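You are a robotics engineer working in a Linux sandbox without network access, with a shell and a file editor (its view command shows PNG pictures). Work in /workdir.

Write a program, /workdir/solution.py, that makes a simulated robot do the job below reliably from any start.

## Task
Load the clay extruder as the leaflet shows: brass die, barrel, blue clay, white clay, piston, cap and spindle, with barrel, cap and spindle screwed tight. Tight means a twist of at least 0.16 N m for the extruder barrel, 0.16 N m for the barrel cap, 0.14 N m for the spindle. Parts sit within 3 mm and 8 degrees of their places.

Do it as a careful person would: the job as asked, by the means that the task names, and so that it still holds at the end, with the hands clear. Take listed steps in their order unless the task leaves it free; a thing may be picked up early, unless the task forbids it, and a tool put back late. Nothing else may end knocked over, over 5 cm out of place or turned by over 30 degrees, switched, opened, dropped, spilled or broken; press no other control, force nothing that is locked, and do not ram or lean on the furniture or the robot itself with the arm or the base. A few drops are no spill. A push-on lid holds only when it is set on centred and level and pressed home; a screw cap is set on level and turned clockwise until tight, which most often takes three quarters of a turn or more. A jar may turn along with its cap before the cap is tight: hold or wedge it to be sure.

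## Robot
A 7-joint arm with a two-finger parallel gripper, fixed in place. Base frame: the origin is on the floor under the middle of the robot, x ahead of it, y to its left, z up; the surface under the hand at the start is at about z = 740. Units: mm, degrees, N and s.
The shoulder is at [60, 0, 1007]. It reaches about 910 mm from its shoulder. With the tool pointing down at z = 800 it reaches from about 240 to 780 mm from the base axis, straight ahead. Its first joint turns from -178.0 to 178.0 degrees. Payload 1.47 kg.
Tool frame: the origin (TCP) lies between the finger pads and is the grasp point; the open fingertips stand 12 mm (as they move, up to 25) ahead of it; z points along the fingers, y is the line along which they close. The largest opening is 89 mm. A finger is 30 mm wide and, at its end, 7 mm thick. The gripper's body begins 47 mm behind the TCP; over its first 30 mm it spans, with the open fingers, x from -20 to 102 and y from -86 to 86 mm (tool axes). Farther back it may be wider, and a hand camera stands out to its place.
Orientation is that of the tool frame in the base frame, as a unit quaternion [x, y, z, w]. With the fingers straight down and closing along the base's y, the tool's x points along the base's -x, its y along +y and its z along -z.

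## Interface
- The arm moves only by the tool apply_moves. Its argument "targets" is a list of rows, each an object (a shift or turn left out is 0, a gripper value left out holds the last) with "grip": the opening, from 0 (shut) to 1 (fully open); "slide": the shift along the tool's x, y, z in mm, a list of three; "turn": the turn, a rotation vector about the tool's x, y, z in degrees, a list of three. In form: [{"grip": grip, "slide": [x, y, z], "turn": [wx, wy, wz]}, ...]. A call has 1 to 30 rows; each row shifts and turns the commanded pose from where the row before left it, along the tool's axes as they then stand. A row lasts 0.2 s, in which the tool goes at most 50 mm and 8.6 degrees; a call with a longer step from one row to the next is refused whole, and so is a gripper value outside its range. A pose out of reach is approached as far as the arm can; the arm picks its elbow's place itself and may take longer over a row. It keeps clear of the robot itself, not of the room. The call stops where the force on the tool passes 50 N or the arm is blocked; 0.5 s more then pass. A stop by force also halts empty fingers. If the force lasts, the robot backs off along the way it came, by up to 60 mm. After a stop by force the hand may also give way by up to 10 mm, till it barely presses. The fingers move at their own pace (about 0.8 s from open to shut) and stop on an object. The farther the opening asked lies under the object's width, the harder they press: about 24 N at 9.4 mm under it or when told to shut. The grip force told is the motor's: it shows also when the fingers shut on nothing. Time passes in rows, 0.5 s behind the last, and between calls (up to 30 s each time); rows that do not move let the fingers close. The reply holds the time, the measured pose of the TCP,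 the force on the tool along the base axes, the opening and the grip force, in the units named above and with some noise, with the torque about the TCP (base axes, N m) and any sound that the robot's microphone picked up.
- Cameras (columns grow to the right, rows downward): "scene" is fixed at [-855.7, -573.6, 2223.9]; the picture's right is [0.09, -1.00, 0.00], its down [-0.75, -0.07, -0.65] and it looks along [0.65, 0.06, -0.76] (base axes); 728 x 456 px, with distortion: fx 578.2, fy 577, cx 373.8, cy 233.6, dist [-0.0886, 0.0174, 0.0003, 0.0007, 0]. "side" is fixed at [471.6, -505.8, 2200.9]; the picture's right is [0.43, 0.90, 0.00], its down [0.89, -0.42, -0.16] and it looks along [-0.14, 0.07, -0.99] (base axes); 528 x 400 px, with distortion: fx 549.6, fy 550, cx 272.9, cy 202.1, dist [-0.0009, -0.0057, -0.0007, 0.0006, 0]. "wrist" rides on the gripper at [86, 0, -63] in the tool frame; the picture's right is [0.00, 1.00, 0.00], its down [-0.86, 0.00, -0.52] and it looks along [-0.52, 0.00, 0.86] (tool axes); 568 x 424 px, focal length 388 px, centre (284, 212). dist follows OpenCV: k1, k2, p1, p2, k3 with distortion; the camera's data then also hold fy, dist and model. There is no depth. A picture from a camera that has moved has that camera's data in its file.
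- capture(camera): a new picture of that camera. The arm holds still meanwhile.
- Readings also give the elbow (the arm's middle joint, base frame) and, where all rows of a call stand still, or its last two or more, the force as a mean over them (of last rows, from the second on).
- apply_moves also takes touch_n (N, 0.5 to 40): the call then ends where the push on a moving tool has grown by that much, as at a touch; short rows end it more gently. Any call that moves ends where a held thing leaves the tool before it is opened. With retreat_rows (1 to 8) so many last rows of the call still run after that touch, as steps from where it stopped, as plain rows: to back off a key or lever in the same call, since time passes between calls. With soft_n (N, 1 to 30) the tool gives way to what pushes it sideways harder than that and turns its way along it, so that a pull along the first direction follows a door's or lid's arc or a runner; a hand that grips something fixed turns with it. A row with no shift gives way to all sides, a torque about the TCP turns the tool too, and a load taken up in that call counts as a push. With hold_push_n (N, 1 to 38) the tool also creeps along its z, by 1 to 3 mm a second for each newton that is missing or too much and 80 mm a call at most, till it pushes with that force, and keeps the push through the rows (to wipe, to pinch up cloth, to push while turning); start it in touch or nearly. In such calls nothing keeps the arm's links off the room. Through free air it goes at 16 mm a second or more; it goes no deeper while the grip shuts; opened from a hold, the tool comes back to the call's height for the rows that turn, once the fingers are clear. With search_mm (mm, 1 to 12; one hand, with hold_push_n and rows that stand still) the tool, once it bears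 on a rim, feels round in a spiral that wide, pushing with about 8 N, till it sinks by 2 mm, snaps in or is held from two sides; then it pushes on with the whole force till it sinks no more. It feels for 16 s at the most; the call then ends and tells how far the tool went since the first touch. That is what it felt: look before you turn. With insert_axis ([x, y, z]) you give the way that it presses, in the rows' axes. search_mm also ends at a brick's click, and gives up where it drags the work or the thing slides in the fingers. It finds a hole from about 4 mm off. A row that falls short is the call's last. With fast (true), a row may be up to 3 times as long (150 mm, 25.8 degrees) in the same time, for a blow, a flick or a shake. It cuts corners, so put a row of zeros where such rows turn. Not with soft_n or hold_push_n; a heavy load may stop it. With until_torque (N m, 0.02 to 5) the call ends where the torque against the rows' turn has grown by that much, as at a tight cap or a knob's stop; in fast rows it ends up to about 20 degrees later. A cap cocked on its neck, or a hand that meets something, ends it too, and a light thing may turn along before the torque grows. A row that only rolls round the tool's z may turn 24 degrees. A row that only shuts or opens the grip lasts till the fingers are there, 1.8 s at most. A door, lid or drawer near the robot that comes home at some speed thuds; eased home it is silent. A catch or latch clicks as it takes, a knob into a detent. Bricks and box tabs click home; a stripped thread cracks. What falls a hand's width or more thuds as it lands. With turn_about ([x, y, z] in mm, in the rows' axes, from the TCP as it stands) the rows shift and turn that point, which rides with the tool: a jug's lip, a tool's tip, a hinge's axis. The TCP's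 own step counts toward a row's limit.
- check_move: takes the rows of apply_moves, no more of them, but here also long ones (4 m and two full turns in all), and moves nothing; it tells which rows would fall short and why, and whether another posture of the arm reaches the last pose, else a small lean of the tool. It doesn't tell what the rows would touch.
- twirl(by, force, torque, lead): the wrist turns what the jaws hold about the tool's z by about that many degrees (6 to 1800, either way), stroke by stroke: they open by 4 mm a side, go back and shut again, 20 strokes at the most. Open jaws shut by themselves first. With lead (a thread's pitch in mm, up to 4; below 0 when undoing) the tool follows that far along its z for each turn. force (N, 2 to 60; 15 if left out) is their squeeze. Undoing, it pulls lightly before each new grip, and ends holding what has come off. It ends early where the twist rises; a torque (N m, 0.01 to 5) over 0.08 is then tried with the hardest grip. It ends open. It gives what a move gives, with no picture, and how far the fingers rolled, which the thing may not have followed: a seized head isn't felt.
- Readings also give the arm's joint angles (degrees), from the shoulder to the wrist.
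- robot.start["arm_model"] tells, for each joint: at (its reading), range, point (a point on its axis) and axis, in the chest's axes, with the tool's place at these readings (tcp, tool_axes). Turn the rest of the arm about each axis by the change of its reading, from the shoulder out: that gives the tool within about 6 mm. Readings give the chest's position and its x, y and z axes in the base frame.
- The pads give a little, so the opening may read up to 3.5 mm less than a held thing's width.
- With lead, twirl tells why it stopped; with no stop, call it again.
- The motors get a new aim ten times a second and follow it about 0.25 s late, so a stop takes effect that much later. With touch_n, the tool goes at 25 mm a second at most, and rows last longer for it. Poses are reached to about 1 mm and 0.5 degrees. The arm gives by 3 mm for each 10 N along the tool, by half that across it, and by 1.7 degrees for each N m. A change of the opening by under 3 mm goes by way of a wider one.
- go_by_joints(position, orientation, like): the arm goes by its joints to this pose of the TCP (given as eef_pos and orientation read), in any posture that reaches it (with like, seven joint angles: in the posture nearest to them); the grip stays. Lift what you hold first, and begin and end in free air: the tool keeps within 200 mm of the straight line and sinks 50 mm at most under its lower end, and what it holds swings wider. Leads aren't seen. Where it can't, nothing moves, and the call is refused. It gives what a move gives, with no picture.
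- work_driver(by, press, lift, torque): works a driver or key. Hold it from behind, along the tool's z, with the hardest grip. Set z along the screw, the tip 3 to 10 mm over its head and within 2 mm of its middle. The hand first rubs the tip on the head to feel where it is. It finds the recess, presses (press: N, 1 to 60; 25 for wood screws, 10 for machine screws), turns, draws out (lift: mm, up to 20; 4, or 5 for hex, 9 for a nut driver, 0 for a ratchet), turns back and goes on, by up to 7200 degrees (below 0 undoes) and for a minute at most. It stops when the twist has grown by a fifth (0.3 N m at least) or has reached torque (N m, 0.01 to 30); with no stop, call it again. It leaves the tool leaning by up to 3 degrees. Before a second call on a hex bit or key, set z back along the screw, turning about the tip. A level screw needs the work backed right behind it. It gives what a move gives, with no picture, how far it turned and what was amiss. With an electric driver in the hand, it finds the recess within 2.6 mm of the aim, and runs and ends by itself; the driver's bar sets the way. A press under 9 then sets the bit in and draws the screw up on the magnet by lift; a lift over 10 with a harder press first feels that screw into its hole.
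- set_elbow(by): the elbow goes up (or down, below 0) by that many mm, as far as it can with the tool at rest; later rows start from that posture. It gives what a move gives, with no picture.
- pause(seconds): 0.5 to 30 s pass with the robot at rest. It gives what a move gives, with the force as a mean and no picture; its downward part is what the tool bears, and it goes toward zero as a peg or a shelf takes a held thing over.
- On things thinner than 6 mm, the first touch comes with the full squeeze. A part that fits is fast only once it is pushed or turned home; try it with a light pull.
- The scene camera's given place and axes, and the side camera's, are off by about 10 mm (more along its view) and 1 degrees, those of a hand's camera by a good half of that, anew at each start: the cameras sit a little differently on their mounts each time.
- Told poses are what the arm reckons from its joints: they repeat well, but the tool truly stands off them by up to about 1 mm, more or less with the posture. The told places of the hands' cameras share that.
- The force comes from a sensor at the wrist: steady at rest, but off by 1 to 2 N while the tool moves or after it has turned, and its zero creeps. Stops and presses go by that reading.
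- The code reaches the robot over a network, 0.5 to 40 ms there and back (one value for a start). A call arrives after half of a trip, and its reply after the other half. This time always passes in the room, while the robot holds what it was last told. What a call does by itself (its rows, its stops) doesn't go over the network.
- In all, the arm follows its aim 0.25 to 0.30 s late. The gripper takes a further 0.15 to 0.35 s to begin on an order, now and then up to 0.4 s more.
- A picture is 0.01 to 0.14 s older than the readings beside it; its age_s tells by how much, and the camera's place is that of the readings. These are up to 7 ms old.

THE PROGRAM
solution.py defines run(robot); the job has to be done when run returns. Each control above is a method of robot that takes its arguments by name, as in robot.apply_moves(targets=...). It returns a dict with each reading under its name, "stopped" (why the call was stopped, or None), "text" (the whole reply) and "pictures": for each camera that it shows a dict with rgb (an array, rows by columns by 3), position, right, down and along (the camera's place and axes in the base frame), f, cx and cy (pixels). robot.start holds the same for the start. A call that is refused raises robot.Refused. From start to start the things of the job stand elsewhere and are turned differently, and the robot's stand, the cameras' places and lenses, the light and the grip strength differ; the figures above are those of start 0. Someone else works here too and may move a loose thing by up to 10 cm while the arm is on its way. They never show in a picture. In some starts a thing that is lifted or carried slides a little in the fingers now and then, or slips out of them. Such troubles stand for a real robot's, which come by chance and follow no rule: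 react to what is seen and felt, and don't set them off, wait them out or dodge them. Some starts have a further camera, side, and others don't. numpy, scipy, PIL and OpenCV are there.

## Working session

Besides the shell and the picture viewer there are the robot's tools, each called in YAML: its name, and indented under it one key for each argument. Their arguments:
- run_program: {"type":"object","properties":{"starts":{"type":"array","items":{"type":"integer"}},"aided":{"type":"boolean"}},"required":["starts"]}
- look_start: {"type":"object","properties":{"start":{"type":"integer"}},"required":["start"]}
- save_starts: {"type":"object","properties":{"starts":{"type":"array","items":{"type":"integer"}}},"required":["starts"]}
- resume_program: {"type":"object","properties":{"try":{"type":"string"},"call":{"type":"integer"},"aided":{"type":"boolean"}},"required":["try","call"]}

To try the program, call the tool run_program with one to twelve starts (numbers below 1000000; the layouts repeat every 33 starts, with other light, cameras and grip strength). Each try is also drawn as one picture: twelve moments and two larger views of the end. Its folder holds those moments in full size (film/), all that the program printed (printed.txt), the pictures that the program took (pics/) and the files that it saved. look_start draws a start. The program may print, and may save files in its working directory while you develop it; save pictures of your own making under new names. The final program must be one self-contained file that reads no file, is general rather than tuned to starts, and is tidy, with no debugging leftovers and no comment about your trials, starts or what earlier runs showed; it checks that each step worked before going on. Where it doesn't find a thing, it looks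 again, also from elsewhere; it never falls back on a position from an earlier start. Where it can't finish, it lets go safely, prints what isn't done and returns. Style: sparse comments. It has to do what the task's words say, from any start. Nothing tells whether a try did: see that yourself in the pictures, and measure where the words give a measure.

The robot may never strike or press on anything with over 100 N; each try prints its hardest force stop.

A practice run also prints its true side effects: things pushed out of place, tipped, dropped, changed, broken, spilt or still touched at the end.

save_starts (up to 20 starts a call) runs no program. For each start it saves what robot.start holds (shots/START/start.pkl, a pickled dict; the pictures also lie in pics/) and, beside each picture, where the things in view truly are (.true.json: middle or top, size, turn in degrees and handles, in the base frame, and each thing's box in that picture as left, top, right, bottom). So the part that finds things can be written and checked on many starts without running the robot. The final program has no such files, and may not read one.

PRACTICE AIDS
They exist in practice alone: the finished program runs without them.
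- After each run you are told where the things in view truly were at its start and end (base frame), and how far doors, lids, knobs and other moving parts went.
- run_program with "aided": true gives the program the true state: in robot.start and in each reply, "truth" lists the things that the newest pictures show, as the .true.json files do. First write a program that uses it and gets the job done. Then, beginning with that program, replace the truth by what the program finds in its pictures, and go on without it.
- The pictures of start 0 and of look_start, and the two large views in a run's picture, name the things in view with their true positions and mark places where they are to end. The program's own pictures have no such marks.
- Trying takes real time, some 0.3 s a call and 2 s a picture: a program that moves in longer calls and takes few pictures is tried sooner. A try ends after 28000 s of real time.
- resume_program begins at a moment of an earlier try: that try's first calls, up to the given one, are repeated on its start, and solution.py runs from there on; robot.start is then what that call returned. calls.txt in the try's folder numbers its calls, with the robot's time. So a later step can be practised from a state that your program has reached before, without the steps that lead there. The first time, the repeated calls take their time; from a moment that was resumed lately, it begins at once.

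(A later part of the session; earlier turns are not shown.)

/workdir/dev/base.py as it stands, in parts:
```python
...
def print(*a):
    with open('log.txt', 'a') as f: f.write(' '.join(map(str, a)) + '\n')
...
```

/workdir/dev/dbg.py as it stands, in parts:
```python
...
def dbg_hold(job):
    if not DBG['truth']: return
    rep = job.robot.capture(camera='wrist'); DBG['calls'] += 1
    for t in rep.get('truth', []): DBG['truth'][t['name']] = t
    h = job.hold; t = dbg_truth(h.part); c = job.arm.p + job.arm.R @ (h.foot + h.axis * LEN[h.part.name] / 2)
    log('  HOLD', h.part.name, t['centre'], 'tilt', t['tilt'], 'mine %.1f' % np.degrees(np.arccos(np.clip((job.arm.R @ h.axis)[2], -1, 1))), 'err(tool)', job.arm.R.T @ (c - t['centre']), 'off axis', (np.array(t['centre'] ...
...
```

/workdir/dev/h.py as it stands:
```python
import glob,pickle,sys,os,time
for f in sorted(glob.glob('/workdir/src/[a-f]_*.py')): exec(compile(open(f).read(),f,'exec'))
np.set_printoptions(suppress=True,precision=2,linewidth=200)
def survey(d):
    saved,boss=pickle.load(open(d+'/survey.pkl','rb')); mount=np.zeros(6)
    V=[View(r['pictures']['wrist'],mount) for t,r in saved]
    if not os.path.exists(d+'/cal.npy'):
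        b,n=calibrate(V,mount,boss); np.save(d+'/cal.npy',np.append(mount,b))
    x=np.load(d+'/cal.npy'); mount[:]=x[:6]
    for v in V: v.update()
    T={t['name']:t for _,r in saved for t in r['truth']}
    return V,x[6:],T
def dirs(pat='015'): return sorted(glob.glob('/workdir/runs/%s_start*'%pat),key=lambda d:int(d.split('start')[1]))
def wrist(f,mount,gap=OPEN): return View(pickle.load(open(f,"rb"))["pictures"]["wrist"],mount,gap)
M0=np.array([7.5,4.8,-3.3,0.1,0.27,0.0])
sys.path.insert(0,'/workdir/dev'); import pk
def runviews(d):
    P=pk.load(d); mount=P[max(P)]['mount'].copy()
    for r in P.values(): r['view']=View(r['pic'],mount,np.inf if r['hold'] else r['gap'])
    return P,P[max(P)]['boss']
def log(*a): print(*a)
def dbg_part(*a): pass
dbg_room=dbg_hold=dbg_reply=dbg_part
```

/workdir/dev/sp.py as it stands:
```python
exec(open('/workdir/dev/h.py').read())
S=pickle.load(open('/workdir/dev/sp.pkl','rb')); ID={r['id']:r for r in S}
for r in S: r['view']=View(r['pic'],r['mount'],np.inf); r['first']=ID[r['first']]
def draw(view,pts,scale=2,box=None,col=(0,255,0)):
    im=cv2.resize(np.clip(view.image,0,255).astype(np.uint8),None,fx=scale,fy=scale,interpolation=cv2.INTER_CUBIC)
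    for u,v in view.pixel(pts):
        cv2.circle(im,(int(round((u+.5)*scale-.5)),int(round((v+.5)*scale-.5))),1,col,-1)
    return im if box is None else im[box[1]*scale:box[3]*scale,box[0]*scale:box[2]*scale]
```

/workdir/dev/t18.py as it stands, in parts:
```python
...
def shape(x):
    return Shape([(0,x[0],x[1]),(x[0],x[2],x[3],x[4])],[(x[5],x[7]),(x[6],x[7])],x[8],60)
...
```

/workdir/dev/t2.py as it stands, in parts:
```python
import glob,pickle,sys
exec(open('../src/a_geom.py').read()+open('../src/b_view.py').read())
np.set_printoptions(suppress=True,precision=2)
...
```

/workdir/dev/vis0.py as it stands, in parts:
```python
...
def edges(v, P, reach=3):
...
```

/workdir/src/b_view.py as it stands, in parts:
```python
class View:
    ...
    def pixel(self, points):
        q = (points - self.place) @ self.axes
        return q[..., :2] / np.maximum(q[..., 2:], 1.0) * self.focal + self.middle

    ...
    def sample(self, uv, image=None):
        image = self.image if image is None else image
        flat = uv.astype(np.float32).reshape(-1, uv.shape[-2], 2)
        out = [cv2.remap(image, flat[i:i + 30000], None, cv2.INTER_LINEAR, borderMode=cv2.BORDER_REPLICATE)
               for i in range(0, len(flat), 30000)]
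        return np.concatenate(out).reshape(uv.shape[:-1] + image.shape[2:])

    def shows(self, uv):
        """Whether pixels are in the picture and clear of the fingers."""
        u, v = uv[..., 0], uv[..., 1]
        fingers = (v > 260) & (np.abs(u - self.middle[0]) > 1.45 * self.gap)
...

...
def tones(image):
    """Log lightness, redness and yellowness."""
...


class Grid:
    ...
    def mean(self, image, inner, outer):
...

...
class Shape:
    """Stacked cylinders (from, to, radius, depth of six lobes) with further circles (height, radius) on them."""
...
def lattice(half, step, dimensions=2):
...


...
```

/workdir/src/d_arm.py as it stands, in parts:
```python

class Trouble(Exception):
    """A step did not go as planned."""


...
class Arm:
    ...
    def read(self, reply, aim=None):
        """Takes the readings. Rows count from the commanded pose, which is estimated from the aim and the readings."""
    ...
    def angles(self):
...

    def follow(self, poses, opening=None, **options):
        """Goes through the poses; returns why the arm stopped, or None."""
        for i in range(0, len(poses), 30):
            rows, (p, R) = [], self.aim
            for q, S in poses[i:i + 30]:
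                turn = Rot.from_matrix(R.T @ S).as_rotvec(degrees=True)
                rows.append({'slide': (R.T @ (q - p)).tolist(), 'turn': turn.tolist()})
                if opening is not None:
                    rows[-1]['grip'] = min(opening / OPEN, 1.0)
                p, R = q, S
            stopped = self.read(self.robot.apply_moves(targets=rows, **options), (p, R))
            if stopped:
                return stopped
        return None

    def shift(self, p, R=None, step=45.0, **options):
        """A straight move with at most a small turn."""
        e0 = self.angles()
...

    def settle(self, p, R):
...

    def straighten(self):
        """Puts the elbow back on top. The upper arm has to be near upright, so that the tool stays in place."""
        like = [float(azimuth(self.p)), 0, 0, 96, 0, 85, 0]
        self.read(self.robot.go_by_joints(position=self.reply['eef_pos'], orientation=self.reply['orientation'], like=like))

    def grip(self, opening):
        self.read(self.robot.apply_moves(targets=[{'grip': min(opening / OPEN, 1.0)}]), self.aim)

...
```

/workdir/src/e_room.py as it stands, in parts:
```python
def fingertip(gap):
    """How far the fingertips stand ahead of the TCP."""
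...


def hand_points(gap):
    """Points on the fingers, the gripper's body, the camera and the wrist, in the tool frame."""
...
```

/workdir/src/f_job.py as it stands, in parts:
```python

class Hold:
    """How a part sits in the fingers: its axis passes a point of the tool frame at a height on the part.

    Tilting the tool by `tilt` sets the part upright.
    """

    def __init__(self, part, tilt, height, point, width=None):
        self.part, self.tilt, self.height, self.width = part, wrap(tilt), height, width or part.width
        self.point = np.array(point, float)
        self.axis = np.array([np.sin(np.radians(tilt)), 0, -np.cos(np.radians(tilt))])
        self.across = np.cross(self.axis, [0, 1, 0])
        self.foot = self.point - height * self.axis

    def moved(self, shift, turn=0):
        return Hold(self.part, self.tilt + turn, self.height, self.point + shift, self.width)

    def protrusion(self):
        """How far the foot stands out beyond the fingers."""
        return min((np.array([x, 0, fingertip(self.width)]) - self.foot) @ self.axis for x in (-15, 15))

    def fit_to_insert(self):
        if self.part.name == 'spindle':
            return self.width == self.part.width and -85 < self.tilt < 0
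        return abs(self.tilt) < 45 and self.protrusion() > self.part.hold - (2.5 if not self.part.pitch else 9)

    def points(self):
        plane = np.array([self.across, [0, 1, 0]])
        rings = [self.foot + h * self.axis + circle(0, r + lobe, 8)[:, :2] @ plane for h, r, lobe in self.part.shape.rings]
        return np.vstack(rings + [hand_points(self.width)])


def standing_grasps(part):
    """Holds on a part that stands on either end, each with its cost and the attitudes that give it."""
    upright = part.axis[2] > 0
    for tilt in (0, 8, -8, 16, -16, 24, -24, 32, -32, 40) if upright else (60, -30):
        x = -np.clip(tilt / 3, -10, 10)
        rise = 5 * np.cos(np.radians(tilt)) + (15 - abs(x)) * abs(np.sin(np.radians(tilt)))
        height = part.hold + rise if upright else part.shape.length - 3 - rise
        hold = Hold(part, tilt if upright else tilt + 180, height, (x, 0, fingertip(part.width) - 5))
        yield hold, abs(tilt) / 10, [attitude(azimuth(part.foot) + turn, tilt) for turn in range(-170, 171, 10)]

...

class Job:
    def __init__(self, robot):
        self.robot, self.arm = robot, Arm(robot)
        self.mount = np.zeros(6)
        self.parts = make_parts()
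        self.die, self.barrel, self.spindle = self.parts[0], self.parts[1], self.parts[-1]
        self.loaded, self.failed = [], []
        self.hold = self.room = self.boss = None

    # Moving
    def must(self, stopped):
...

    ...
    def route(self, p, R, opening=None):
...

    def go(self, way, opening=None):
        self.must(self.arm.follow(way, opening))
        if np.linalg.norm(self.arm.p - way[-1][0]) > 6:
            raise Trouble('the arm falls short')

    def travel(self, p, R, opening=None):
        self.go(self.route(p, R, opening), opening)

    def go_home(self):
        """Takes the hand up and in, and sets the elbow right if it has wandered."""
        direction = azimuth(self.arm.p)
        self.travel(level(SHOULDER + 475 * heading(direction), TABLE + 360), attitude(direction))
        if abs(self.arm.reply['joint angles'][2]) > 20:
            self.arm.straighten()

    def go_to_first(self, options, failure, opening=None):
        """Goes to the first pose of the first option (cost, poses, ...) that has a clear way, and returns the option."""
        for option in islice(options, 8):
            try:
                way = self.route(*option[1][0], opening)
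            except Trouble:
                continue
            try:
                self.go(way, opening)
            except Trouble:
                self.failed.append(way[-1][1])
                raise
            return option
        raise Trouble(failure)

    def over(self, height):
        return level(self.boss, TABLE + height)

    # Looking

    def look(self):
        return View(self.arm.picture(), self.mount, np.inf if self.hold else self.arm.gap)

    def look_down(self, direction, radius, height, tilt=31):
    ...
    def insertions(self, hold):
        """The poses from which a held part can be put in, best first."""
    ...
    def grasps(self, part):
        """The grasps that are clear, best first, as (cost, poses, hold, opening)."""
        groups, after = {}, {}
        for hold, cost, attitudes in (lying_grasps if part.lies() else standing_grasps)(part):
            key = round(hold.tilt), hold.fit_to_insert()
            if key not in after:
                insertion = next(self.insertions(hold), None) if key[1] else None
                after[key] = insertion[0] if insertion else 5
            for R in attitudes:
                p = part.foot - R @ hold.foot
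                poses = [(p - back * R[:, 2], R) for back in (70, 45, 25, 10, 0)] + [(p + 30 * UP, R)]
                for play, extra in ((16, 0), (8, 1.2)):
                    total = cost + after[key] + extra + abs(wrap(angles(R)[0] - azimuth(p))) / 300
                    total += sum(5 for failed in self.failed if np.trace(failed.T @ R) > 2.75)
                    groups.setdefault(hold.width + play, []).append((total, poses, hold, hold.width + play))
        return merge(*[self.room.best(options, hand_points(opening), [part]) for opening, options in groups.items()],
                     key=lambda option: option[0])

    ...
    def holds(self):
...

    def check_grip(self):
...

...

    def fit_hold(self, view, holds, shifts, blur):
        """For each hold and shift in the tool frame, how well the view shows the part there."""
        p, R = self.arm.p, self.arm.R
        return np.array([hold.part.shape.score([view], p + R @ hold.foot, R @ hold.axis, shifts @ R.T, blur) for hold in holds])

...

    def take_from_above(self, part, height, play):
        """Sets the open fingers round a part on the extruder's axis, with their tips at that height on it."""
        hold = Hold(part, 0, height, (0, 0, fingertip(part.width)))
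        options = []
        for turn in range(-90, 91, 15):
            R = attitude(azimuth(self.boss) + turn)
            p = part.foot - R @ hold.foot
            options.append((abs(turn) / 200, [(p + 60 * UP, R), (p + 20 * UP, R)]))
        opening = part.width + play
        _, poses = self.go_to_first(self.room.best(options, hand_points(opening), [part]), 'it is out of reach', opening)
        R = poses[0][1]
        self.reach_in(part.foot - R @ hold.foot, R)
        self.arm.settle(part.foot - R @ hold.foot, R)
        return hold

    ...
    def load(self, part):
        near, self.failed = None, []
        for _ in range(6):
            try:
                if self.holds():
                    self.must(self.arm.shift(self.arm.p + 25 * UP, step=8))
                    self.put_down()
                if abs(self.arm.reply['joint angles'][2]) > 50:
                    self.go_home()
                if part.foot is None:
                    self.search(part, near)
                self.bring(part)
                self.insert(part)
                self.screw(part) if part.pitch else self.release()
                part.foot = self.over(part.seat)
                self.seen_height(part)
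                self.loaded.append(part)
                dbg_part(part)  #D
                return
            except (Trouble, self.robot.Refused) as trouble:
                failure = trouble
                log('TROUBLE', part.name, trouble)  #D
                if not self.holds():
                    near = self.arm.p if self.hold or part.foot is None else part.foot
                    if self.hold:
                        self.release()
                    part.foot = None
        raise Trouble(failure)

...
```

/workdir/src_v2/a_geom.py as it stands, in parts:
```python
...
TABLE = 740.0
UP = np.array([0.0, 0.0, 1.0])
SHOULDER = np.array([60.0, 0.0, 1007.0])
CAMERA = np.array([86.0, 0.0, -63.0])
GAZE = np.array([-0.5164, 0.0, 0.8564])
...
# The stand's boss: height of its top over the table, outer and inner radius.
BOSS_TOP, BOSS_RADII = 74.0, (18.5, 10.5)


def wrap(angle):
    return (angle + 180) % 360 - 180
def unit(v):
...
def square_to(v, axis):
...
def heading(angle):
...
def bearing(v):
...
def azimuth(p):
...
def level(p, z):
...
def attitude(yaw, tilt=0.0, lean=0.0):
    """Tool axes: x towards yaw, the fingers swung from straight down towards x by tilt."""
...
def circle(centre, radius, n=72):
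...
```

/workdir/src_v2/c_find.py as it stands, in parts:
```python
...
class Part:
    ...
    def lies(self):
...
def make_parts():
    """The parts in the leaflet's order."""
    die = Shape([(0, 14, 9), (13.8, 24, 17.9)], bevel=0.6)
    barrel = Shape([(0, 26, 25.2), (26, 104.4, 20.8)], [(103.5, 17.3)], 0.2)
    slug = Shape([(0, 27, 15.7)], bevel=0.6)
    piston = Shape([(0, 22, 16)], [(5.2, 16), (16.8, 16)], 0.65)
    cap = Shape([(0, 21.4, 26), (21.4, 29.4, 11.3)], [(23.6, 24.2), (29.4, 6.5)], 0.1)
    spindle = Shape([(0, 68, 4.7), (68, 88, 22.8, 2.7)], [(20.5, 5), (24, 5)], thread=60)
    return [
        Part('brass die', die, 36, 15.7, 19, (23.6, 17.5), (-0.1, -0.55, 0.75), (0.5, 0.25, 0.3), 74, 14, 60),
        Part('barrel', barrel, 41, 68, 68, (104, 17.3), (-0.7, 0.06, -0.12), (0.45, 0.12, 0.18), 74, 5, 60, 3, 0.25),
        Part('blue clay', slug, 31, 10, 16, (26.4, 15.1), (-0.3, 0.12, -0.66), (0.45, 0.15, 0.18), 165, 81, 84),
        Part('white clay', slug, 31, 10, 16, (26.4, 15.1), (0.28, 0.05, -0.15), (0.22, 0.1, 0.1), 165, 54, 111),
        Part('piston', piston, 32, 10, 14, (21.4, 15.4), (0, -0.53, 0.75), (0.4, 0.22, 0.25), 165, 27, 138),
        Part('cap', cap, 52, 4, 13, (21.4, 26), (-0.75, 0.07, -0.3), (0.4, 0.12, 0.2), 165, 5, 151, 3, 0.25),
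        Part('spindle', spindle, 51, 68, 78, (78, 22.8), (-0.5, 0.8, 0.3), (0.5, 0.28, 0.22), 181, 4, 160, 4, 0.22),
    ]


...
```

View /workdir/pics/v.png

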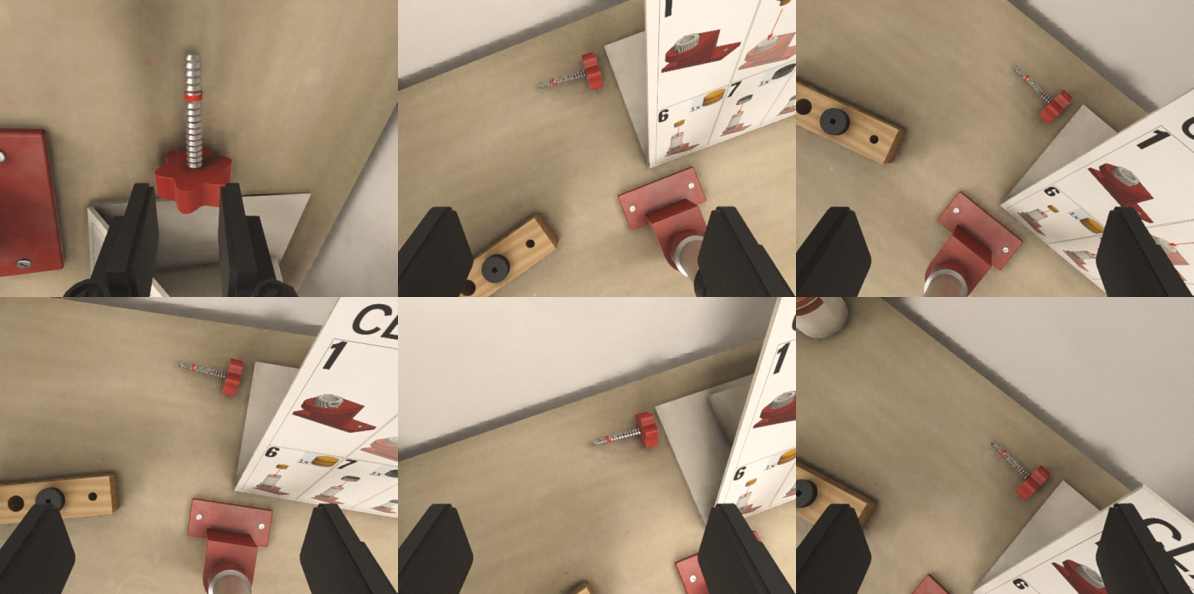

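```bash
cd /workdir
python3 - <<'EOF'
def sub(f, a, b):
    s = open(f).read()
    assert s.count(a) == 1, (f, s.count(a), a)
    open(f, 'w').write(s.replace(a, b))
def cut(f, a, b, new):
    s = open(f).read(); i = s.index(a); j = s.index(b, i)
    open(f, 'w').write(s[:i] + new + s[j:])

f = 'src/c_find.py'
sub(f, "spindle = Shape([(0, 68, 4.7), (68, 88, 22.8, 2.7)], [(20.5, 5), (24, 5)], thread=60)",
       "spindle = Shape([(0, 69.5, 4.7), (69.5, 88.1, 22.4, 3.15)], [(RING - 1.7, 5.1), (RING + 1.7, 5.1)], 0.35, 60)")
sub('src/a_geom.py', "BOSS_TOP, BOSS_RADII = 74.0, (18.5, 10.5)\n", "BOSS_TOP, BOSS_RADII = 74.0, (18.5, 10.5)\n# How far the spindle's red ring is from its tip.\nRING = 21.9\n")
sub('src/a_geom.py', "UP = np.array([0.0, 0.0, 1.0])\n", "UP = np.array([0.0, 0.0, 1.0])\nSIDE = np.array([0.0, 1.0, 0.0])\n")

f = 'src/d_arm.py'
sub(f, '''            if stopped:
                return stopped
        return None
''', '''            if stopped:
                return stopped
            if np.linalg.norm(self.p - p) > 6 or np.trace(self.R.T @ R) < 2.99:
                return SHORT
        return None
''')
sub(f, '''class Trouble(Exception):''', '''SHORT = 'the arm falls short'


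class Trouble(Exception):''')
cut(f, '    def straighten(self):', '    def grip(self', '''    def twisted(self):
        return abs(self.reply['joint angles'][2])

    def untwist(self, p, R):
        """Goes by the joints to a pose with the upper arm upright, and ends with the elbow on top."""
        like = [float(azimuth(p)), 0, 0, 96, 0, 85, 0]
        self.read(self.robot.go_by_joints(position=p.tolist(), orientation=Rot.from_matrix(R).as_quat().tolist(), like=like))

''')

f = 'src/f_job.py'
cut(f, 'class Hold:', 'class Job:', '''class Hold:
    """How a part sits in the fingers: its axis passes a point of the tool frame at a height on the part.

    Tilting the tool by `tilt` sets the part upright. A lobe of the spindle's knob is `roll` off the closing line.
    """

    def __init__(self, part, tilt, height, point, width=None, roll=0.0):
        self.part, self.tilt, self.height, self.width, self.roll = part, wrap(tilt), height, width or part.width, roll
        self.point = np.array(point, float)
        self.axis = np.array([np.sin(np.radians(tilt)), 0, -np.cos(np.radians(tilt))])
        self.across = np.cross(self.axis, SIDE)
        self.foot = self.point - height * self.axis
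        self.tips = np.cos(np.radians(roll)) * SIDE + np.sin(np.radians(roll)) * self.across

    def moved(self, shift, turn=0, roll=0):
        return Hold(self.part, self.tilt + turn, self.height, self.point + shift, self.width, self.roll + roll)

    def protrusion(self):
        """How far the foot stands out beyond the fingers."""
        return min((np.array([x, 0, fingertip(self.width)]) - self.foot) @ self.axis for x in (-15, 15))

    def fit_to_insert(self):
        part = self.part
        if part.name == 'spindle':
            return self.width == part.width and -85 < self.tilt < 0
        return not part.lies() and abs(self.tilt) < 45 and self.protrusion() > part.hold - (9 if part.pitch else 2.5)

    def part_points(self):
        plane = np.array([self.across, SIDE])
        return np.vstack([self.foot + h * self.axis + circle(0, r + lobe, 8)[:, :2] @ plane
                          for h, r, lobe in self.part.shape.rings])

    def points(self):
        return np.vstack([self.part_points(), hand_points(self.width)])


def standing_grasps(part):
    """Holds on a part that stands on either end, each with its cost and the attitudes that give it."""
    upright = part.axis[2] > 0
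    for tilt in (0, 8, -8, 16, -16, 24, -24, 32, -32, 40, 50, 60) if upright else (60, -30):
        x = -np.clip(tilt / 3, -10, 10)
        rise = 5 * np.cos(np.radians(tilt)) + (15 - abs(x)) * abs(np.sin(np.radians(tilt)))
        height = part.hold + rise if upright else min(part.waist, part.shape.length - 3 - rise)
        hold = Hold(part, tilt if upright else tilt + 180, height, (x, 0, fingertip(part.width) - 5))
        yield hold, abs(tilt) / 10, [attitude(azimuth(part.foot) + turn, tilt) for turn in range(-170, 171, 10)]


def lying_grasps(part):
    """The same for a lying part. The spindle may be taken by its knob or by its rod."""
    def grasp(side, tilt, lean, height, width, x, back):
        yaw = bearing(part.axis) + 90 - 90 * side
        R = Rot.from_rotvec(side * lean * part.axis, degrees=True).as_matrix() @ attitude(yaw, tilt)
        axis = R.T @ part.axis
        hold = Hold(part, np.degrees(np.arctan2(axis[0], -axis[2])), height, (x, 0, fingertip(width) - back), width)
        return hold.moved(0, 0, np.degrees(np.arcsin(R @ hold.across @ heading(yaw + 90)))), R

    ways = []
    for side in (-1, 1):
        if part.name == 'spindle':
            ways += [(abs(tilt - 45) / 30 + abs(lean) / 10, side, tilt, lean, part.waist, part.width, 0, 8 if lean else 12)
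                     for tilt in (45, 30, 15, 0, -15, -30, 60) for lean in (0, 12, -12, 22, -22)]
            ways += [(cost + abs(lean) / 20 + abs(tilt) / 40, side, tilt, lean, height, 10, 0, 8 if abs(lean) > 30 else 10)
                     for cost, height in ((3, 48), (5, 30)) for tilt in (0, 15, -15, 30, -30, 50)
                     for lean in (0, 15, -15, 30, -30, 42, -42, 52, -52)]
        else:
            ways += [(abs(lean) / 10 + (0 if side * tilt < -25 else 8), side, tilt, lean, part.waist, part.width, -tilt / 8, 6)
                     for tilt in (60, 40, 20, 0, -30) for lean in (0, 10, -10, 20, -20)]
    for cost, *way in ways:
        hold, R = grasp(*way)
        yield hold, cost, [R]


def fit_spindle(view, p, R, hold, turns, rolls):
    """The hold on the spindle that the view shows, within those turns and rolls of the given one, and its score.

    The red ring gives a line of sight; its distance and the spindle's angles are fitted to the edges.
    """
    line = hold.foot + np.arange(-25, 52, 0.2)[:, None, None] * hold.axis + np.arange(-2.5, 3)[:, None] * SIDE
    uv = view.pixel(p + line @ R.T)
    red = np.median(tones(view.sample(uv))[..., 1], 1) * view.shows(uv).all(1)
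    sight = line[25 + np.convolve(red, np.repeat([-0.5, 0, 1, 0, -0.5], [15, 3, 15, 3, 15]), 'valid').argmax()].mean(0)
    ray = unit(sight - R.T @ (view.place - p))

    def pose(turn, roll, far=0, off=0, aside=0, skew=0):
        turned = hold.moved(0, turn, roll)
        axis = unit(turned.axis + np.radians(skew) * SIDE)
        return sight - RING * axis + far * ray + off * np.cross(ray, SIDE) + aside * SIDE, axis, turned

    def score(x, blur, distances=np.zeros(1)):
        foot, axis, turned = pose(*x)
        return hold.part.shape.score([view], p + R @ foot, R @ axis, np.outer(distances, R @ ray), blur, R @ turned.tips)

    distances, starts, fits = np.arange(-30, 30, 0.7), [], []
    scores = np.array([[score((turn, roll), 2.0, distances) for roll in rolls] for turn in turns])
    for i, j, k in zip(*np.unravel_index(np.argsort(-scores.ravel())[:300], scores.shape)):
        x = np.array([turns[i], rolls[j], distances[k], 0, 0, 0])
        if len(starts) < 3 and all(np.abs(x - other).max() > 2.5 for other in starts):
            starts.append(x)
    for x in starts:
        for blur in (2.0, 1.0):
            simplex = np.vstack([x, x + np.diag([0.5, 1.5, 0.5, 0.3, 0.4, 0.4]) * blur])
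            fit = minimize(lambda y: 0.002 * y[5] ** 2 - score(y, blur)[0], x, method='Nelder-Mead',
                           options={'initial_simplex': simplex, 'xatol': 0.1, 'fatol': 2e-3})
            x = fit.x
        fits.append(fit)
    best = min(fits, key=lambda fit: fit.fun)
    foot, axis, turned = pose(*best.x)
    return turned.moved(foot - SIDE * (foot + hold.height * axis)[1] - turned.foot), -best.fun


''')
cut(f, '    def go(self, way', '    def over(self', '''    def travel(self, p, R, opening=None):
        self.must(self.arm.follow(self.route(p, R, opening), opening))

    def go_home(self):
        """Takes the hand up and in, and sets the elbow right if it has wandered."""
        arm = self.arm
        p, R = level(SHOULDER + 475 * heading(azimuth(arm.p)), TABLE + 360), attitude(azimuth(arm.p))
        stopped = arm.follow(self.route(p, R))
        if stopped != SHORT or arm.p[2] < TABLE + 300:
            self.must(stopped)
        if stopped or arm.twisted() > 20:
            arm.untwist(p, R)

    def go_to_first(self, options, failure, opening=None):
        """Goes to the first pose of the first option (cost, poses, ...) that has a clear way, and returns the option."""
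        if self.arm.twisted() > (90 if self.hold else 50):
            self.go_home()
        for option in islice(options, 8):
            try:
                way = self.route(*option[1][0], opening)
            except Trouble:
                continue
            stopped = self.arm.follow(way, opening)
            if stopped == SHORT:
                self.go_home()
                stopped = self.arm.follow(self.route(*option[1][0], opening), opening)
            if stopped != SHORT:
                self.failed += [way[-1][1]] if stopped else []
                self.must(stopped)
                return option
        raise Trouble(failure)

''')
sub(f, '''                if abs(self.arm.reply['joint angles'][2]) > 50:
                    self.go_home()
''', '')
sub(f, '''            key = round(hold.tilt), hold.fit_to_insert()
''', '''            if any(z < -43 and x > -35 for x, _, z in hold.part_points()):
                continue
            key = round(hold.tilt), hold.fit_to_insert()
''')
cut(f, '    def fit_hold(self', '    def take_from_above(', '''    def fit_hold(self, hold, shifts, blur):
        """For each shift in the tool frame, how well a new picture shows the part there."""
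        p, R = self.arm.p, self.arm.R
        return hold.part.shape.score([self.look()], p + R @ hold.foot, R @ hold.axis, shifts @ R.T, blur, R @ hold.tips)

    def see_offset(self):
        """Measures where the fingers have closed on a part that still rests on its support."""
        arm, hold = self.arm, self.hold
        if hold.part is self.spindle and hold.width == hold.part.width:
            self.hold, score = fit_spindle(self.look(), arm.p, arm.R, hold, np.arange(-18, 19), np.arange(-24, 25, 8))
            miss = (hold.point - self.hold.point) @ hold.across
            self.bias = miss * hold.across * (abs(miss) < 4 and abs(self.hold.tilt - hold.tilt) < 2)
            self.hold = self.hold.moved(self.bias)
            log('see_offset spindle', '%.2f' % score, self.hold.point - hold.point, 'turn %.1f roll %.1f/%.1f' % (self.hold.tilt - hold.tilt, self.hold.roll, hold.roll), self.bias)  #D
        else:
            steps = np.array([(a, b) for a in np.arange(-15, 15.1, 0.2) for b in np.arange(-1.2, 1.3, 0.3)])
            shifts = steps @ [unit(np.cross(SIDE, arm.R[2])), SIDE]
            scores = self.fit_hold(hold, shifts, 0.7) - np.minimum(0.006 * steps[:, 0] ** 2, 0.1)
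            log('see_offset', hold.part.name, shifts[scores.argmax()], '%.2f' % scores.max())  #D
            self.hold = hold.moved(shifts[scores.argmax()] * [1, 0, 1])
        self.grasped = self.hold
        dbg_hold(self)  #D

    def see_slide(self):
        """Measures how the part has slid in the fingers since it was grasped."""
        arm, hold = self.arm, self.grasped
        if hold.part is self.spindle:
            seen, score = fit_spindle(self.look(), arm.p, arm.R, hold, np.arange(-36, 37), [0])
            log('see_swing', '%.2f' % score, seen.point + self.bias - hold.point, 'turn %.1f' % (seen.tilt - hold.tilt))  #D
            if score < 0.15:
                raise Trouble('it is not to be seen in the fingers')
            self.hold = seen.moved(self.bias)
        else:
            steps = np.array([(a, b) for a in np.arange(-3, 36, 0.25) for b in (-0.6, 0, 0.6, 1.2)])
            scores = self.fit_hold(hold, steps @ [-hold.axis, SIDE], 2.0) + 0.03 * (steps[:, 0] < 2.5)
            slide = steps[scores.argmax(), 0]
            log('see_slide', hold.part.name, steps[scores.argmax()], '%.2f' % scores.max(), 'null %.2f' % scores[steps[:, 0] < 2.5].max())  #D
            self.hold = hold.moved(-slide * hold.axis) if slide >= 2.5 else hold
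        dbg_hold(self)  #D
        if not self.hold.fit_to_insert():
            raise Trouble('it has slid in the fingers')

    def held_foot(self):
        return self.arm.p + self.arm.R @ self.hold.foot

    def depth(self):
        return TABLE + self.hold.part.mouth - self.held_foot()[2]

    def upright(self):
        return attitude(angles(self.arm.R)[0], self.hold.tilt)

    def hover(self):
        """Brings the held part over the extruder and sees how it hangs now."""
        for _ in range(3):
            tilt = self.hold.tilt
            self.go_to_first(self.insertions(self.hold), 'there is no room to put it in')
            self.check_grip()
            self.see_slide()
            if abs(self.hold.tilt - tilt) < 6:
                return
        raise Trouble('it keeps swinging in the fingers')

    def feel_foot(self, top):
        """Measures how far the foot hangs down by setting it on the extruder's top, beside the opening."""
        arm, R = self.arm, self.upright()
        beside = self.over(top) + 8.5 * R[:, 1] - R @ self.hold.foot
        if not arm.shift(beside + 9 * UP, R, step=8, touch_n=4):
            arm.shift(beside - 6 * UP, R, step=1.5, touch_n=2)
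        self.check_grip()
        if self.hold.part is self.spindle:
            self.see_slide()
        correction = (TABLE + top - self.held_foot()[2]) * self.hold.axis
        log('felt', self.hold.part.name, '%.1f' % (correction @ self.hold.axis), bool(arm.reply['stopped']))  #D
        if arm.reply['stopped']:
            self.hold, self.bias = self.hold.moved(correction), self.bias + correction
        dbg_hold(self)  #D
        self.must(arm.shift(arm.p + 5 * UP, R))

    def lower(self, start):
        """Lowers the held part into the opening, feeling round for it if need be; True if it is in."""
        arm, part, R = self.arm, self.hold.part, self.upright()
        rim = self.over(part.mouth) - R @ self.hold.foot
        above = rim + (start - part.mouth) * UP
        if not arm.shift(above, R, step=8, touch_n=6):
            arm.settle(above, R)
        dbg_hold(self)  #D
        wanted = part.entry if part.pitch else min(part.entry, self.hold.protrusion())
        arm.shift(rim - (wanted + 6) * UP, R, step=2, touch_n=4)
        log('touch', part.name, 'depth %.1f of %.1f' % (self.depth(), wanted))  #D
        dbg_hold(self)  #D
        enough, before = wanted - (2 if part.pitch else 4), -np.inf
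        while self.holds() and before + 1.5 < self.depth() < enough:
            before = self.depth()
            arm.read(self.robot.apply_moves(targets=[{}] * 5, hold_push_n=7, search_mm=4, insert_axis=(-arm.R[2]).tolist()))
            log('searched', part.name, 'depth %.1f' % self.depth())  #D
            dbg_hold(self)  #D
        self.check_grip()
        return self.depth() >= enough

    def peck(self):
        """Taps the spindle's tip down till it drops into the cap. Dragging it would swing it in the fingers."""
        arm, mouth, R = self.arm, self.over(self.spindle.mouth), self.upright()
        spots = lattice(6, 0.3) @ [np.cross(R[:, 1], UP), R[:, 1]]
        odds = prior = np.exp(-(spots ** 2).sum(1) / 10 - (spots @ R[:, 1]) ** 2 / 8)
        for _ in range(24):
            hold = self.hold
            R = attitude(angles(R)[0], hold.tilt)
            p = mouth + spots[odds.argmax()] - R @ hold.foot
            if not arm.shift(p + 3.5 * UP, R, step=3, touch_n=2):
                arm.shift(p - 6.5 * UP, R, step=1.5, touch_n=2)
            self.check_grip()
            touched = arm.reply['stopped']
            self.see_slide()
            if np.linalg.norm(self.hold.foot - hold.foot) < 1.5:
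                self.hold = hold
            miss = level(self.held_foot() - mouth, 0)
            log('peck', spots[odds.argmax()], miss, 'depth %.1f' % self.depth(), self.hold is hold)  #D
            if touched and 2.3 < self.depth() < 6 and np.linalg.norm(miss) < 7 and (arm.R @ self.hold.axis)[2] > 0.997:
                return True
            odds = odds * (1 - 0.98 * np.exp(-np.linalg.norm(spots - miss, axis=1) ** 4)) if self.hold is hold else prior
            self.must(arm.shift(arm.p + (self.depth() + 3.5) * UP, step=4))
        return False

    def insert(self, part):
        top = part.mouth + (self.die.shape.length - self.die.entry if part is self.barrel else 0)
        for _ in range(2):
            self.hover()
            if part.pitch:
                self.feel_foot(top)
            if self.peck() if part is self.spindle else self.lower(top + (5 if part.pitch else 9)):
                part.foot, part.axis = self.over(part.mouth - min(self.depth(), part.entry)), UP
                return
            self.must(self.arm.shift(self.arm.p + 30 * UP, step=8))
        raise Trouble('it does not go in')

''')
sub(f, "        self.hold = self.room = self.boss = None\n", "        self.hold = self.grasped = self.room = self.boss = None\n        self.bias = np.zeros(3)\n")
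EOF
cat > dev/t22.py <<'EOF'
exec(open('/workdir/dev/sp.py').read())
sp=make_parts()[-1]
for r in S:
    f=r['first']
    if f['gap']<40 or not r['t']: continue
    t0=time.time()
    if r is f:
        h=Hold(sp,*f['hold'][1:]); h=h.moved(0,0,np.degrees(np.arcsin(r['R']@h.across@unit(np.cross(UP,r['R'][:,0])))))
        g,s=fit_spindle(r['view'],r['p'],r['R'],h,np.arange(-18,19),np.arange(-24,25,8)); g0=g
    else: g,s=fit_spindle(r['view'],r['p'],r['R'],g0,np.arange(-36,37),[0])
    e=g.foot+44*g.axis-r['R'].T@(r['t']['centre']-r['p']); e=np.array([e@g.axis,e@g.across,e[1]])
    if r is f: e0=e*[0,1,0]
    print('%-16s %s roll %.0f/%.0f s %.2f'%(r['id'],'R' if r is f else ' ',g.roll,h.roll,s),(e if r is f else e-e0).round(1),'tilt %.1f/%d'%(np.degrees(np.arccos((r['R']@g.axis)[2])),r['t']['tilt']),'%.1fs'%(time.time()-t0))
EOF
python3 dev/t22.py | sed 's/_start/_/; s/  */ /g' | paste - -
```

```text
018_0:45 R roll -2/0 s 0.35 [-0.7 -0.1 0.3] tilt 90.2/90 1.7s	018_0:46 roll -2/0 s 0.31 [ 0.3 0.1 -0.2] tilt 0.1/0 1.0s
018_1:51 R roll -1/0 s 0.31 [-0.4 -1.8 0.5] tilt 91.3/90 1.8s	018_1:52 roll -2/0 s 0.33 [ 0. 2. -0.1] tilt 0.3/0 1.3s
020_1:48 R roll -2/-0 s 0.29 [-1. 1.7 0.5] tilt 91.9/90 1.6s	020_1:50 R roll 4/-0 s 0.31 [-1.4 1.7 0.1] tilt 92.1/90 1.9s
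020_1:51 roll 6/-0 s 0.27 [-0.1 0.2 -1. ] tilt 1.9/0 1.3s	020_1:52 roll -3/-0 s 0.28 [-1.2 0.4 -0.8] tilt 3.1/2 1.3s
020_1:53 roll -3/-0 s 0.28 [-0.6 0.6 -0.8] tilt 4.1/6 1.2s	020_1:54 roll 12/-0 s 0.28 [-2.2 -2.6 -0.1] tilt 8.2/2 1.5s
020_1:56 R roll -3/0 s 0.34 [-0.2 0.4 0.6] tilt 74.8/75 2.3s	020_1:57 roll -2/0 s 0.35 [-0.1 -0.3 1.4] tilt 14.9/15 1.5s
020_1:58 roll -2/0 s 0.37 [ 0.8 -0.9 0.5] tilt 0.3/2 1.3s	020_14:51 R roll 2/-0 s 0.22 [ 9.6 -4.2 0.6] tilt 87.2/90 1.8s
020_14:53 R roll -14/12 s 0.28 [-0.1 1.1 -0.6] tilt 90.4/90 1.8s	020_14:54 roll -13/12 s 0.32 [-0.7 1.2 0.6] tilt 0.7/0 1.0s
020_2:47 R roll -14/12 s 0.29 [-0.4 1.2 -0.6] tilt 90.6/90 1.9s	020_2:48 roll -14/12 s 0.30 [-0.6 -0.5 0.1] tilt 0.5/0 1.2s
020_21:45 R roll -25/0 s 0.28 [ 6. 13.8 0.5] tilt 80.0/90 2.0s	020_21:46 roll -25/0 s 0.31 [ 0.2 -6. 1.2] tilt 0.5/2 1.4s
020_21:47 roll -25/0 s 0.29 [-16. -36.3 0.3] tilt 3.7/8 1.5s	020_21:49 R roll 11/-0 s 0.27 [-3.6 -2.8 0.7] tilt 84.1/75 1.7s
020_21:50 roll -0/-0 s 0.41 [1.1 5.7 0.3] tilt 18.7/18 1.0s	020_21:51 roll 20/-0 s 0.31 [-2.1 1.3 1. ] tilt 12.4/0 0.8s
020_3:47 R roll -2/0 s 0.32 [-0.5 2.4 0.5] tilt 90.6/90 2.2s	020_3:49 R roll -13/12 s 0.31 [-0.7 0.7 0.2] tilt 89.7/90 2.4s
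020_3:50 roll -13/12 s 0.33 [-1. 0.6 0.4] tilt 0.5/0 1.4s	020_3:66 R roll 16/12 s 0.32 [-0.6 0.9 0.7] tilt 73.2/73 1.9s
020_3:67 roll 16/12 s 0.30 [-0.3 0.4 0.2] tilt 17.7/18 1.4s	020_3:68 roll 22/12 s 0.18 [10.2 21.4 -1.3] tilt 9.9/13 1.5s
020_3:73 R roll -13/12 s 0.32 [-0.7 1.3 0.5] tilt 90.3/90 2.3s	020_3:74 roll -13/12 s 0.33 [-1.1 0.7 -0.2] tilt 0.3/0 1.3s
```

```bash
cd /workdir && python3 - <<'EOF'
def sub(f, a, b):
    s = open(f).read()
    assert s.count(a) == 1, (f, s.count(a), a)
    open(f, 'w').write(s.replace(a, b))
f='src/f_job.py'
sub(f,"R @ hold.across @ heading(yaw + 90)","R @ hold.across @ heading(yaw - 90)")
sub(f,'''        return hold.part.shape.score([view], p + R @ foot, R @ axis, np.outer(distances, R @ ray), blur, R @ turned.tips)
''','''        edges = hold.part.shape.score([view], p + R @ foot, R @ axis, np.outer(distances, R @ ray), blur, R @ turned.tips)
        return edges - 0.0005 * abs(x[0]) - 0.003 * abs(x[1])
''')
sub(f,"all(np.abs(x - other).max() > 2.5 for other in starts)","all(np.abs(x - other)[[0, 2]].max() > 2.5 for other in starts)")
sub(f,"[:300], scores.shape)","[:900], scores.shape)")
sub(f,"len(starts) < 3 and","len(starts) < 4 and")
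sub('dev/t22.py',"unit(np.cross(UP,r['R'][:,0]))","unit(np.cross(r['R'][:,0],UP))")
sub('dev/t22.py',"sp=make_parts()[-1]\n","sp=make_parts()[-1]\nif len(sys.argv)>1: sp.shape.thread=sp.shape.thread[:0]\n")
EOF
(python3 dev/t22.py > /tmp/a.txt & python3 dev/t22.py x > /tmp/b.txt; wait); paste /tmp/a.txt <(sed 's/.*roll/|/' /tmp/b.txt) | sed 's/_start/_/; s/  */ /g; s/[0-9.]*s\t/ /; s/ [0-9.]*s$//'
```

```text
018_0:45 R roll -2/-0 s 0.34 [-0.7 -0.1 0.2] tilt 90.1/90  | -2/-0 s 0.31 [-0.7 0. 0.2] tilt 90.1/90
018_0:46 roll -2/-0 s 0.31 [ 0.3 -0.1 -0.2] tilt 0.2/0  | -2/-0 s 0.32 [ 0.3 -0.3 -0.1] tilt 0.2/0
018_1:51 R roll -0/-0 s 0.31 [-0.4 -1.9 0.6] tilt 91.6/90  | -1/-0 s 0.29 [-0.4 -1.5 0.5] tilt 91.3/90
018_1:52 roll -2/-0 s 0.33 [ 0.1 1.7 -0.4] tilt 0.3/0  | -2/-0 s 0.31 [-0.1 1.6 -0. ] tilt 0.4/0
020_1:48 R roll -1/0 s 0.29 [-1. 1.5 0.3] tilt 91.7/90  | -2/0 s 0.27 [-1. 1.6 0.4] tilt 91.7/90
020_1:50 R roll 3/0 s 0.30 [-1.3 1.6 0.3] tilt 92.0/90  | 0/0 s 0.27 [-1.3 1.8 -0.1] tilt 92.0/90
020_1:51 roll -2/0 s 0.28 [-0.2 -0.1 -0.5] tilt 1.9/0  | -1/0 s 0.28 [-0.2 -0.3 -0.4] tilt 1.9/0
020_1:52 roll -1/0 s 0.26 [-1.3 1.3 -1.4] tilt 3.1/2  | -1/0 s 0.23 [-1.4 0.6 -0.7] tilt 3.5/2
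020_1:53 roll 3/0 s 0.26 [-0.5 0.6 -0.1] tilt 4.5/6  | -1/0 s 0.23 [-0.3 0.2 -0.7] tilt 4.9/6
020_1:54 roll 3/0 s 0.26 [-2.3 -4. -0.4] tilt 8.2/2  | -1/0 s 0.23 [-0.9 0.4 -0.7] tilt 4.9/2
020_1:56 R roll -3/-0 s 0.32 [-0.2 0.5 0.7] tilt 74.8/75  | -2/-0 s 0.28 [-0.2 0.5 0.8] tilt 74.8/75
020_1:57 roll -2/-0 s 0.35 [-0.1 -0.5 1.4] tilt 14.9/15  | -2/-0 s 0.35 [-0.1 -0.4 1.4] tilt 14.9/15
020_1:58 roll -2/-0 s 0.37 [ 0.7 -1. 0.6] tilt 0.3/2  | -2/-0 s 0.36 [ 0.8 -0.9 0.8] tilt 0.3/2
020_14:51 R roll -1/0 s 0.25 [ 0.1 1.8 -1.8] tilt 94.9/90  | -1/0 s 0.21 [ 0.9 1.4 -1. ] tilt 94.4/90
020_14:53 R roll -14/-12 s 0.27 [-0.1 1.1 -0.6] tilt 90.3/90  | -14/-12 s 0.25 [-0.1 1.1 -0.6] tilt 90.3/90
020_14:54 roll -13/-12 s 0.32 [-0.6 1.1 0.6] tilt 0.7/0  | -13/-12 s 0.27 [-0.6 1.1 0.6] tilt 0.6/0
020_2:47 R roll -13/-12 s 0.28 [-0.4 1.3 -0.8] tilt 90.7/90  | -13/-12 s 0.26 [-0.3 1.1 0. ] tilt 90.5/90
020_2:48 roll -13/-12 s 0.30 [-0.6 -0.5 0. ] tilt 0.5/0  | -14/-12 s 0.25 [-0.6 -0.3 0.6] tilt 0.5/0
020_21:45 R roll -0/-0 s 0.33 [ 1.4 2.1 -0.5] tilt 89.5/90  | -2/-0 s 0.31 [ 1.4 2.2 -0.7] tilt 89.6/90
020_21:46 roll -1/-0 s 0.26 [-1. 3.3 0.4] tilt 3.5/2  | -2/-0 s 0.36 [0.2 0.9 1. ] tilt 0.6/2
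020_21:47 roll -2/-0 s 0.32 [0.3 1. 0.3] tilt 7.5/8  | -2/-0 s 0.30 [0.3 0.9 0.3] tilt 7.4/8
020_21:49 R roll -0/0 s 0.34 [1. 2.3 1.2] tilt 74.8/75  | -1/0 s 0.30 [1. 2.5 1.3] tilt 74.8/75
020_21:50 roll -0/0 s 0.41 [1.1 0.6 0.3] tilt 18.7/18  | -0/0 s 0.36 [1.1 0.5 0.3] tilt 18.7/18
020_21:51 roll -0/0 s 0.42 [ 0.8 -0. 0.6] tilt 0.2/0  | -1/0 s 0.38 [ 0.8 -0.2 0.5] tilt 0.2/0
020_3:47 R roll -2/-0 s 0.31 [-0.4 2.2 0.4] tilt 90.5/90  | -2/-0 s 0.30 [-0.5 2.3 -0.6] tilt 90.5/90
020_3:49 R roll -13/-12 s 0.31 [-0.7 0.8 0.2] tilt 89.7/90  | -13/-12 s 0.29 [-0.7 0.7 0.2] tilt 89.7/90
020_3:50 roll -13/-12 s 0.33 [-1. 0.6 0.5] tilt 0.4/0  | -13/-12 s 0.30 [-1. 0.6 0.4] tilt 0.4/0
020_3:66 R roll 15/-12 s 0.23 [-0.6 1. 1. ] tilt 73.1/73  | 16/-12 s 0.18 [-0.6 0.9 0.7] tilt 73.3/73
020_3:67 roll 16/-12 s 0.30 [-0.3 0.4 0.2] tilt 17.8/18  | 16/-12 s 0.29 [-0.3 0.5 0.4] tilt 17.7/18
020_3:68 roll 15/-12 s 0.17 [10.9 22.2 -0.5] tilt 10.3/13  | 16/-12 s 0.29 [-0.1 0.6 0.6] tilt 12.5/13
020_3:73 R roll -13/-12 s 0.32 [-0.7 1.3 0.4] tilt 90.4/90  | -13/-12 s 0.30 [-0.7 1.2 0.4] tilt 90.3/90
020_3:74 roll -13/-12 s 0.33 [-1.1 0.7 -0.2] tilt 0.4/0  | -13/-12 s 0.31 [-1.1 0.7 -0. ] tilt 0.4/0
```

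```bash
cd /workdir && python3 - <<'EOF'
def sub(f, a, b):
    s = open(f).read()
    assert s.count(a) == 1, (f, s.count(a), a)
    open(f, 'w').write(s.replace(a, b))
f='src/f_job.py'
sub(f,'''        return sight - RING * axis + far * ray + off * np.cross(ray, SIDE) + aside * SIDE, axis, turned
''','''        ring = sight + 5 * square_to(ray, axis) + far * ray + off * np.cross(ray, SIDE) + aside * SIDE
        return ring - RING * axis, axis, turned
''')
sub(f,"'xatol': 0.1, 'fatol': 2e-3","'xatol': 0.07, 'fatol': 1e-3")
EOF
cat dev/t8.py; python3 dev/t22.py x | sed 's/_start/_/; s/  */ /g; s/roll [^ ]*//' | paste - - -
```

```text
exec(open('/workdir/dev/h.py').read())
NAMES=['brass die','extruder barrel','blue clay slug','white clay slug','piston','barrel cap','spindle']; LEN=[24,105,27,27,22,30,88]
sets=[]
for d in dirs(): V,b,T=survey(d); sets.append((d[-2:],V,b,T))
for d in ('016_start0','016_start3'):
    P,b=runviews(d); T={}; N=[n for n in P if n<=(16 if d[-1]=='0' else 18)]
    for n in N: T.update({t['name']:t for t in P[n]['truth']})
    sets.append((d,[P[n]['view'] for n in N][-16:],b,T))
for d,V,b,T in sets:
    st=find_stand(V[:5],b); tb=Frame(st.world([-200,0,0]),st.yaw); L=T['leaflet']; es=Frame(np.array(L['centre'])-96.5*heading(L['yaw']+90),L['yaw']+90)
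    grid=Grid(tb.world([262,0,0]),(300,620),3.5,tb.yaw); free=None; loc=tb.local(np.dstack([grid.xy,0*grid.xy[...,0]]))
    def allowed(xy):
        q=es.local(np.dstack([xy,0*xy[...,0]])); return ~((q[...,0]>0)&(np.abs(q[...,1])<210))&(np.linalg.norm(xy-b[:2],axis=-1)>25)
    out=[]; t0=time.time()
    for p,n,l in list(zip(make_parts(),NAMES,LEN)):
        r=spot(p,V,grid,allowed(grid.xy)&(loc[...,0]>0),allowed(grid.xy),763 if n=='spindle' else 762 if n=='brass die' else 740,n=='spindle')
        e=[np.linalg.norm((f+a*l/2-T[n]['centre'])[:2]) for s,f,a in r]
        wrong=[s for (s,f,a),x in zip(r,e) if x>8]
        out.append('%s %.2f/%.2f e%.0f'%(p.name[:4],r[0][0],max(wrong+[0]),e[0]))
    print(d[-2:],' | '.join(out),'%.1fs'%(time.time()-t0))
018_0:45 R  s 0.31 [-0.7 -0. 0.2] tilt 90.2/90 2.8s	018_0:46  s 0.32 [ 0.3 -0.2 -0.1] tilt 0.1/0 1.6s	018_1:51 R  s 0.31 [-0.1 -1.4 0.6] tilt 90.1/90 2.5s
018_1:52  s 0.34 [ 0.1 1.1 -0.2] tilt 0.4/0 1.9s	020_1:48 R  s 0.30 [-0.4 -0.4 0.1] tilt 90.0/90 2.3s	020_1:50 R  s 0.30 [-0.6 -0.7 0.1] tilt 89.9/90 2.4s
020_1:51  s 0.33 [ 0.6 0.2 -0.5] tilt 0.3/0 1.8s	020_1:52  s 0.30 [-0.4 0.5 -0.6] tilt 0.9/2 1.7s	020_1:53  s 0.30 [ 0.3 0.7 -0.6] tilt 6.7/6 1.7s
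020_1:54  s 0.30 [ 0.3 0.4 -0.7] tilt 1.7/2 1.6s	020_1:56 R  s 0.28 [-0.2 0.5 0.9] tilt 74.8/75 2.6s	020_1:57  s 0.35 [-0.1 -0.4 1.4] tilt 15.0/15 1.9s
020_1:58  s 0.36 [ 0.7 -1. 0.8] tilt 0.3/2 1.8s	020_14:51 R  s 0.24 [-1.2 0.1 0.1] tilt 90.1/90 2.4s	020_14:53 R  s 0.25 [-0.2 1.2 -0.6] tilt 90.4/90 2.1s
020_14:54  s 0.27 [-0.6 1.1 0.5] tilt 0.7/0 1.8s	020_2:47 R  s 0.26 [-0.4 1.1 -0.2] tilt 90.6/90 2.2s	020_2:48  s 0.25 [-0.6 -0.3 0.6] tilt 0.6/0 1.4s
020_21:45 R  s 0.31 [ 1.4 2.2 -0.7] tilt 89.6/90 2.2s	020_21:46  s 0.36 [0.2 1. 1. ] tilt 0.6/2 1.7s	020_21:47  s 0.30 [0.3 1. 0.3] tilt 7.4/8 1.3s
020_21:49 R  s 0.30 [1. 2.6 1.1] tilt 74.8/75 1.6s	020_21:50  s 0.36 [1.1 0.6 0.2] tilt 18.7/18 1.2s	020_21:51  s 0.38 [ 0.8 -0.3 0.6] tilt 0.2/0 1.3s
020_3:47 R  s 0.30 [-0.5 2.3 -0.7] tilt 90.5/90 1.9s	020_3:49 R  s 0.29 [-0.7 0.7 0.3] tilt 89.7/90 2.1s	020_3:50  s 0.30 [-1. 0.6 0.4] tilt 0.4/0 1.4s
020_3:66 R  s 0.18 [-0.6 1. 0.7] tilt 73.3/73 2.2s	020_3:67  s 0.29 [-0.3 0.5 0.3] tilt 17.7/18 1.7s	020_3:68  s 0.29 [-0. 0.2 0.5] tilt 12.5/13 1.7s
020_3:73 R  s 0.30 [-0.7 1.3 0.4] tilt 90.4/90 2.1s	020_3:74  s 0.31 [-1.1 0.7 -0.1] tilt 0.3/0 1.4s	
```

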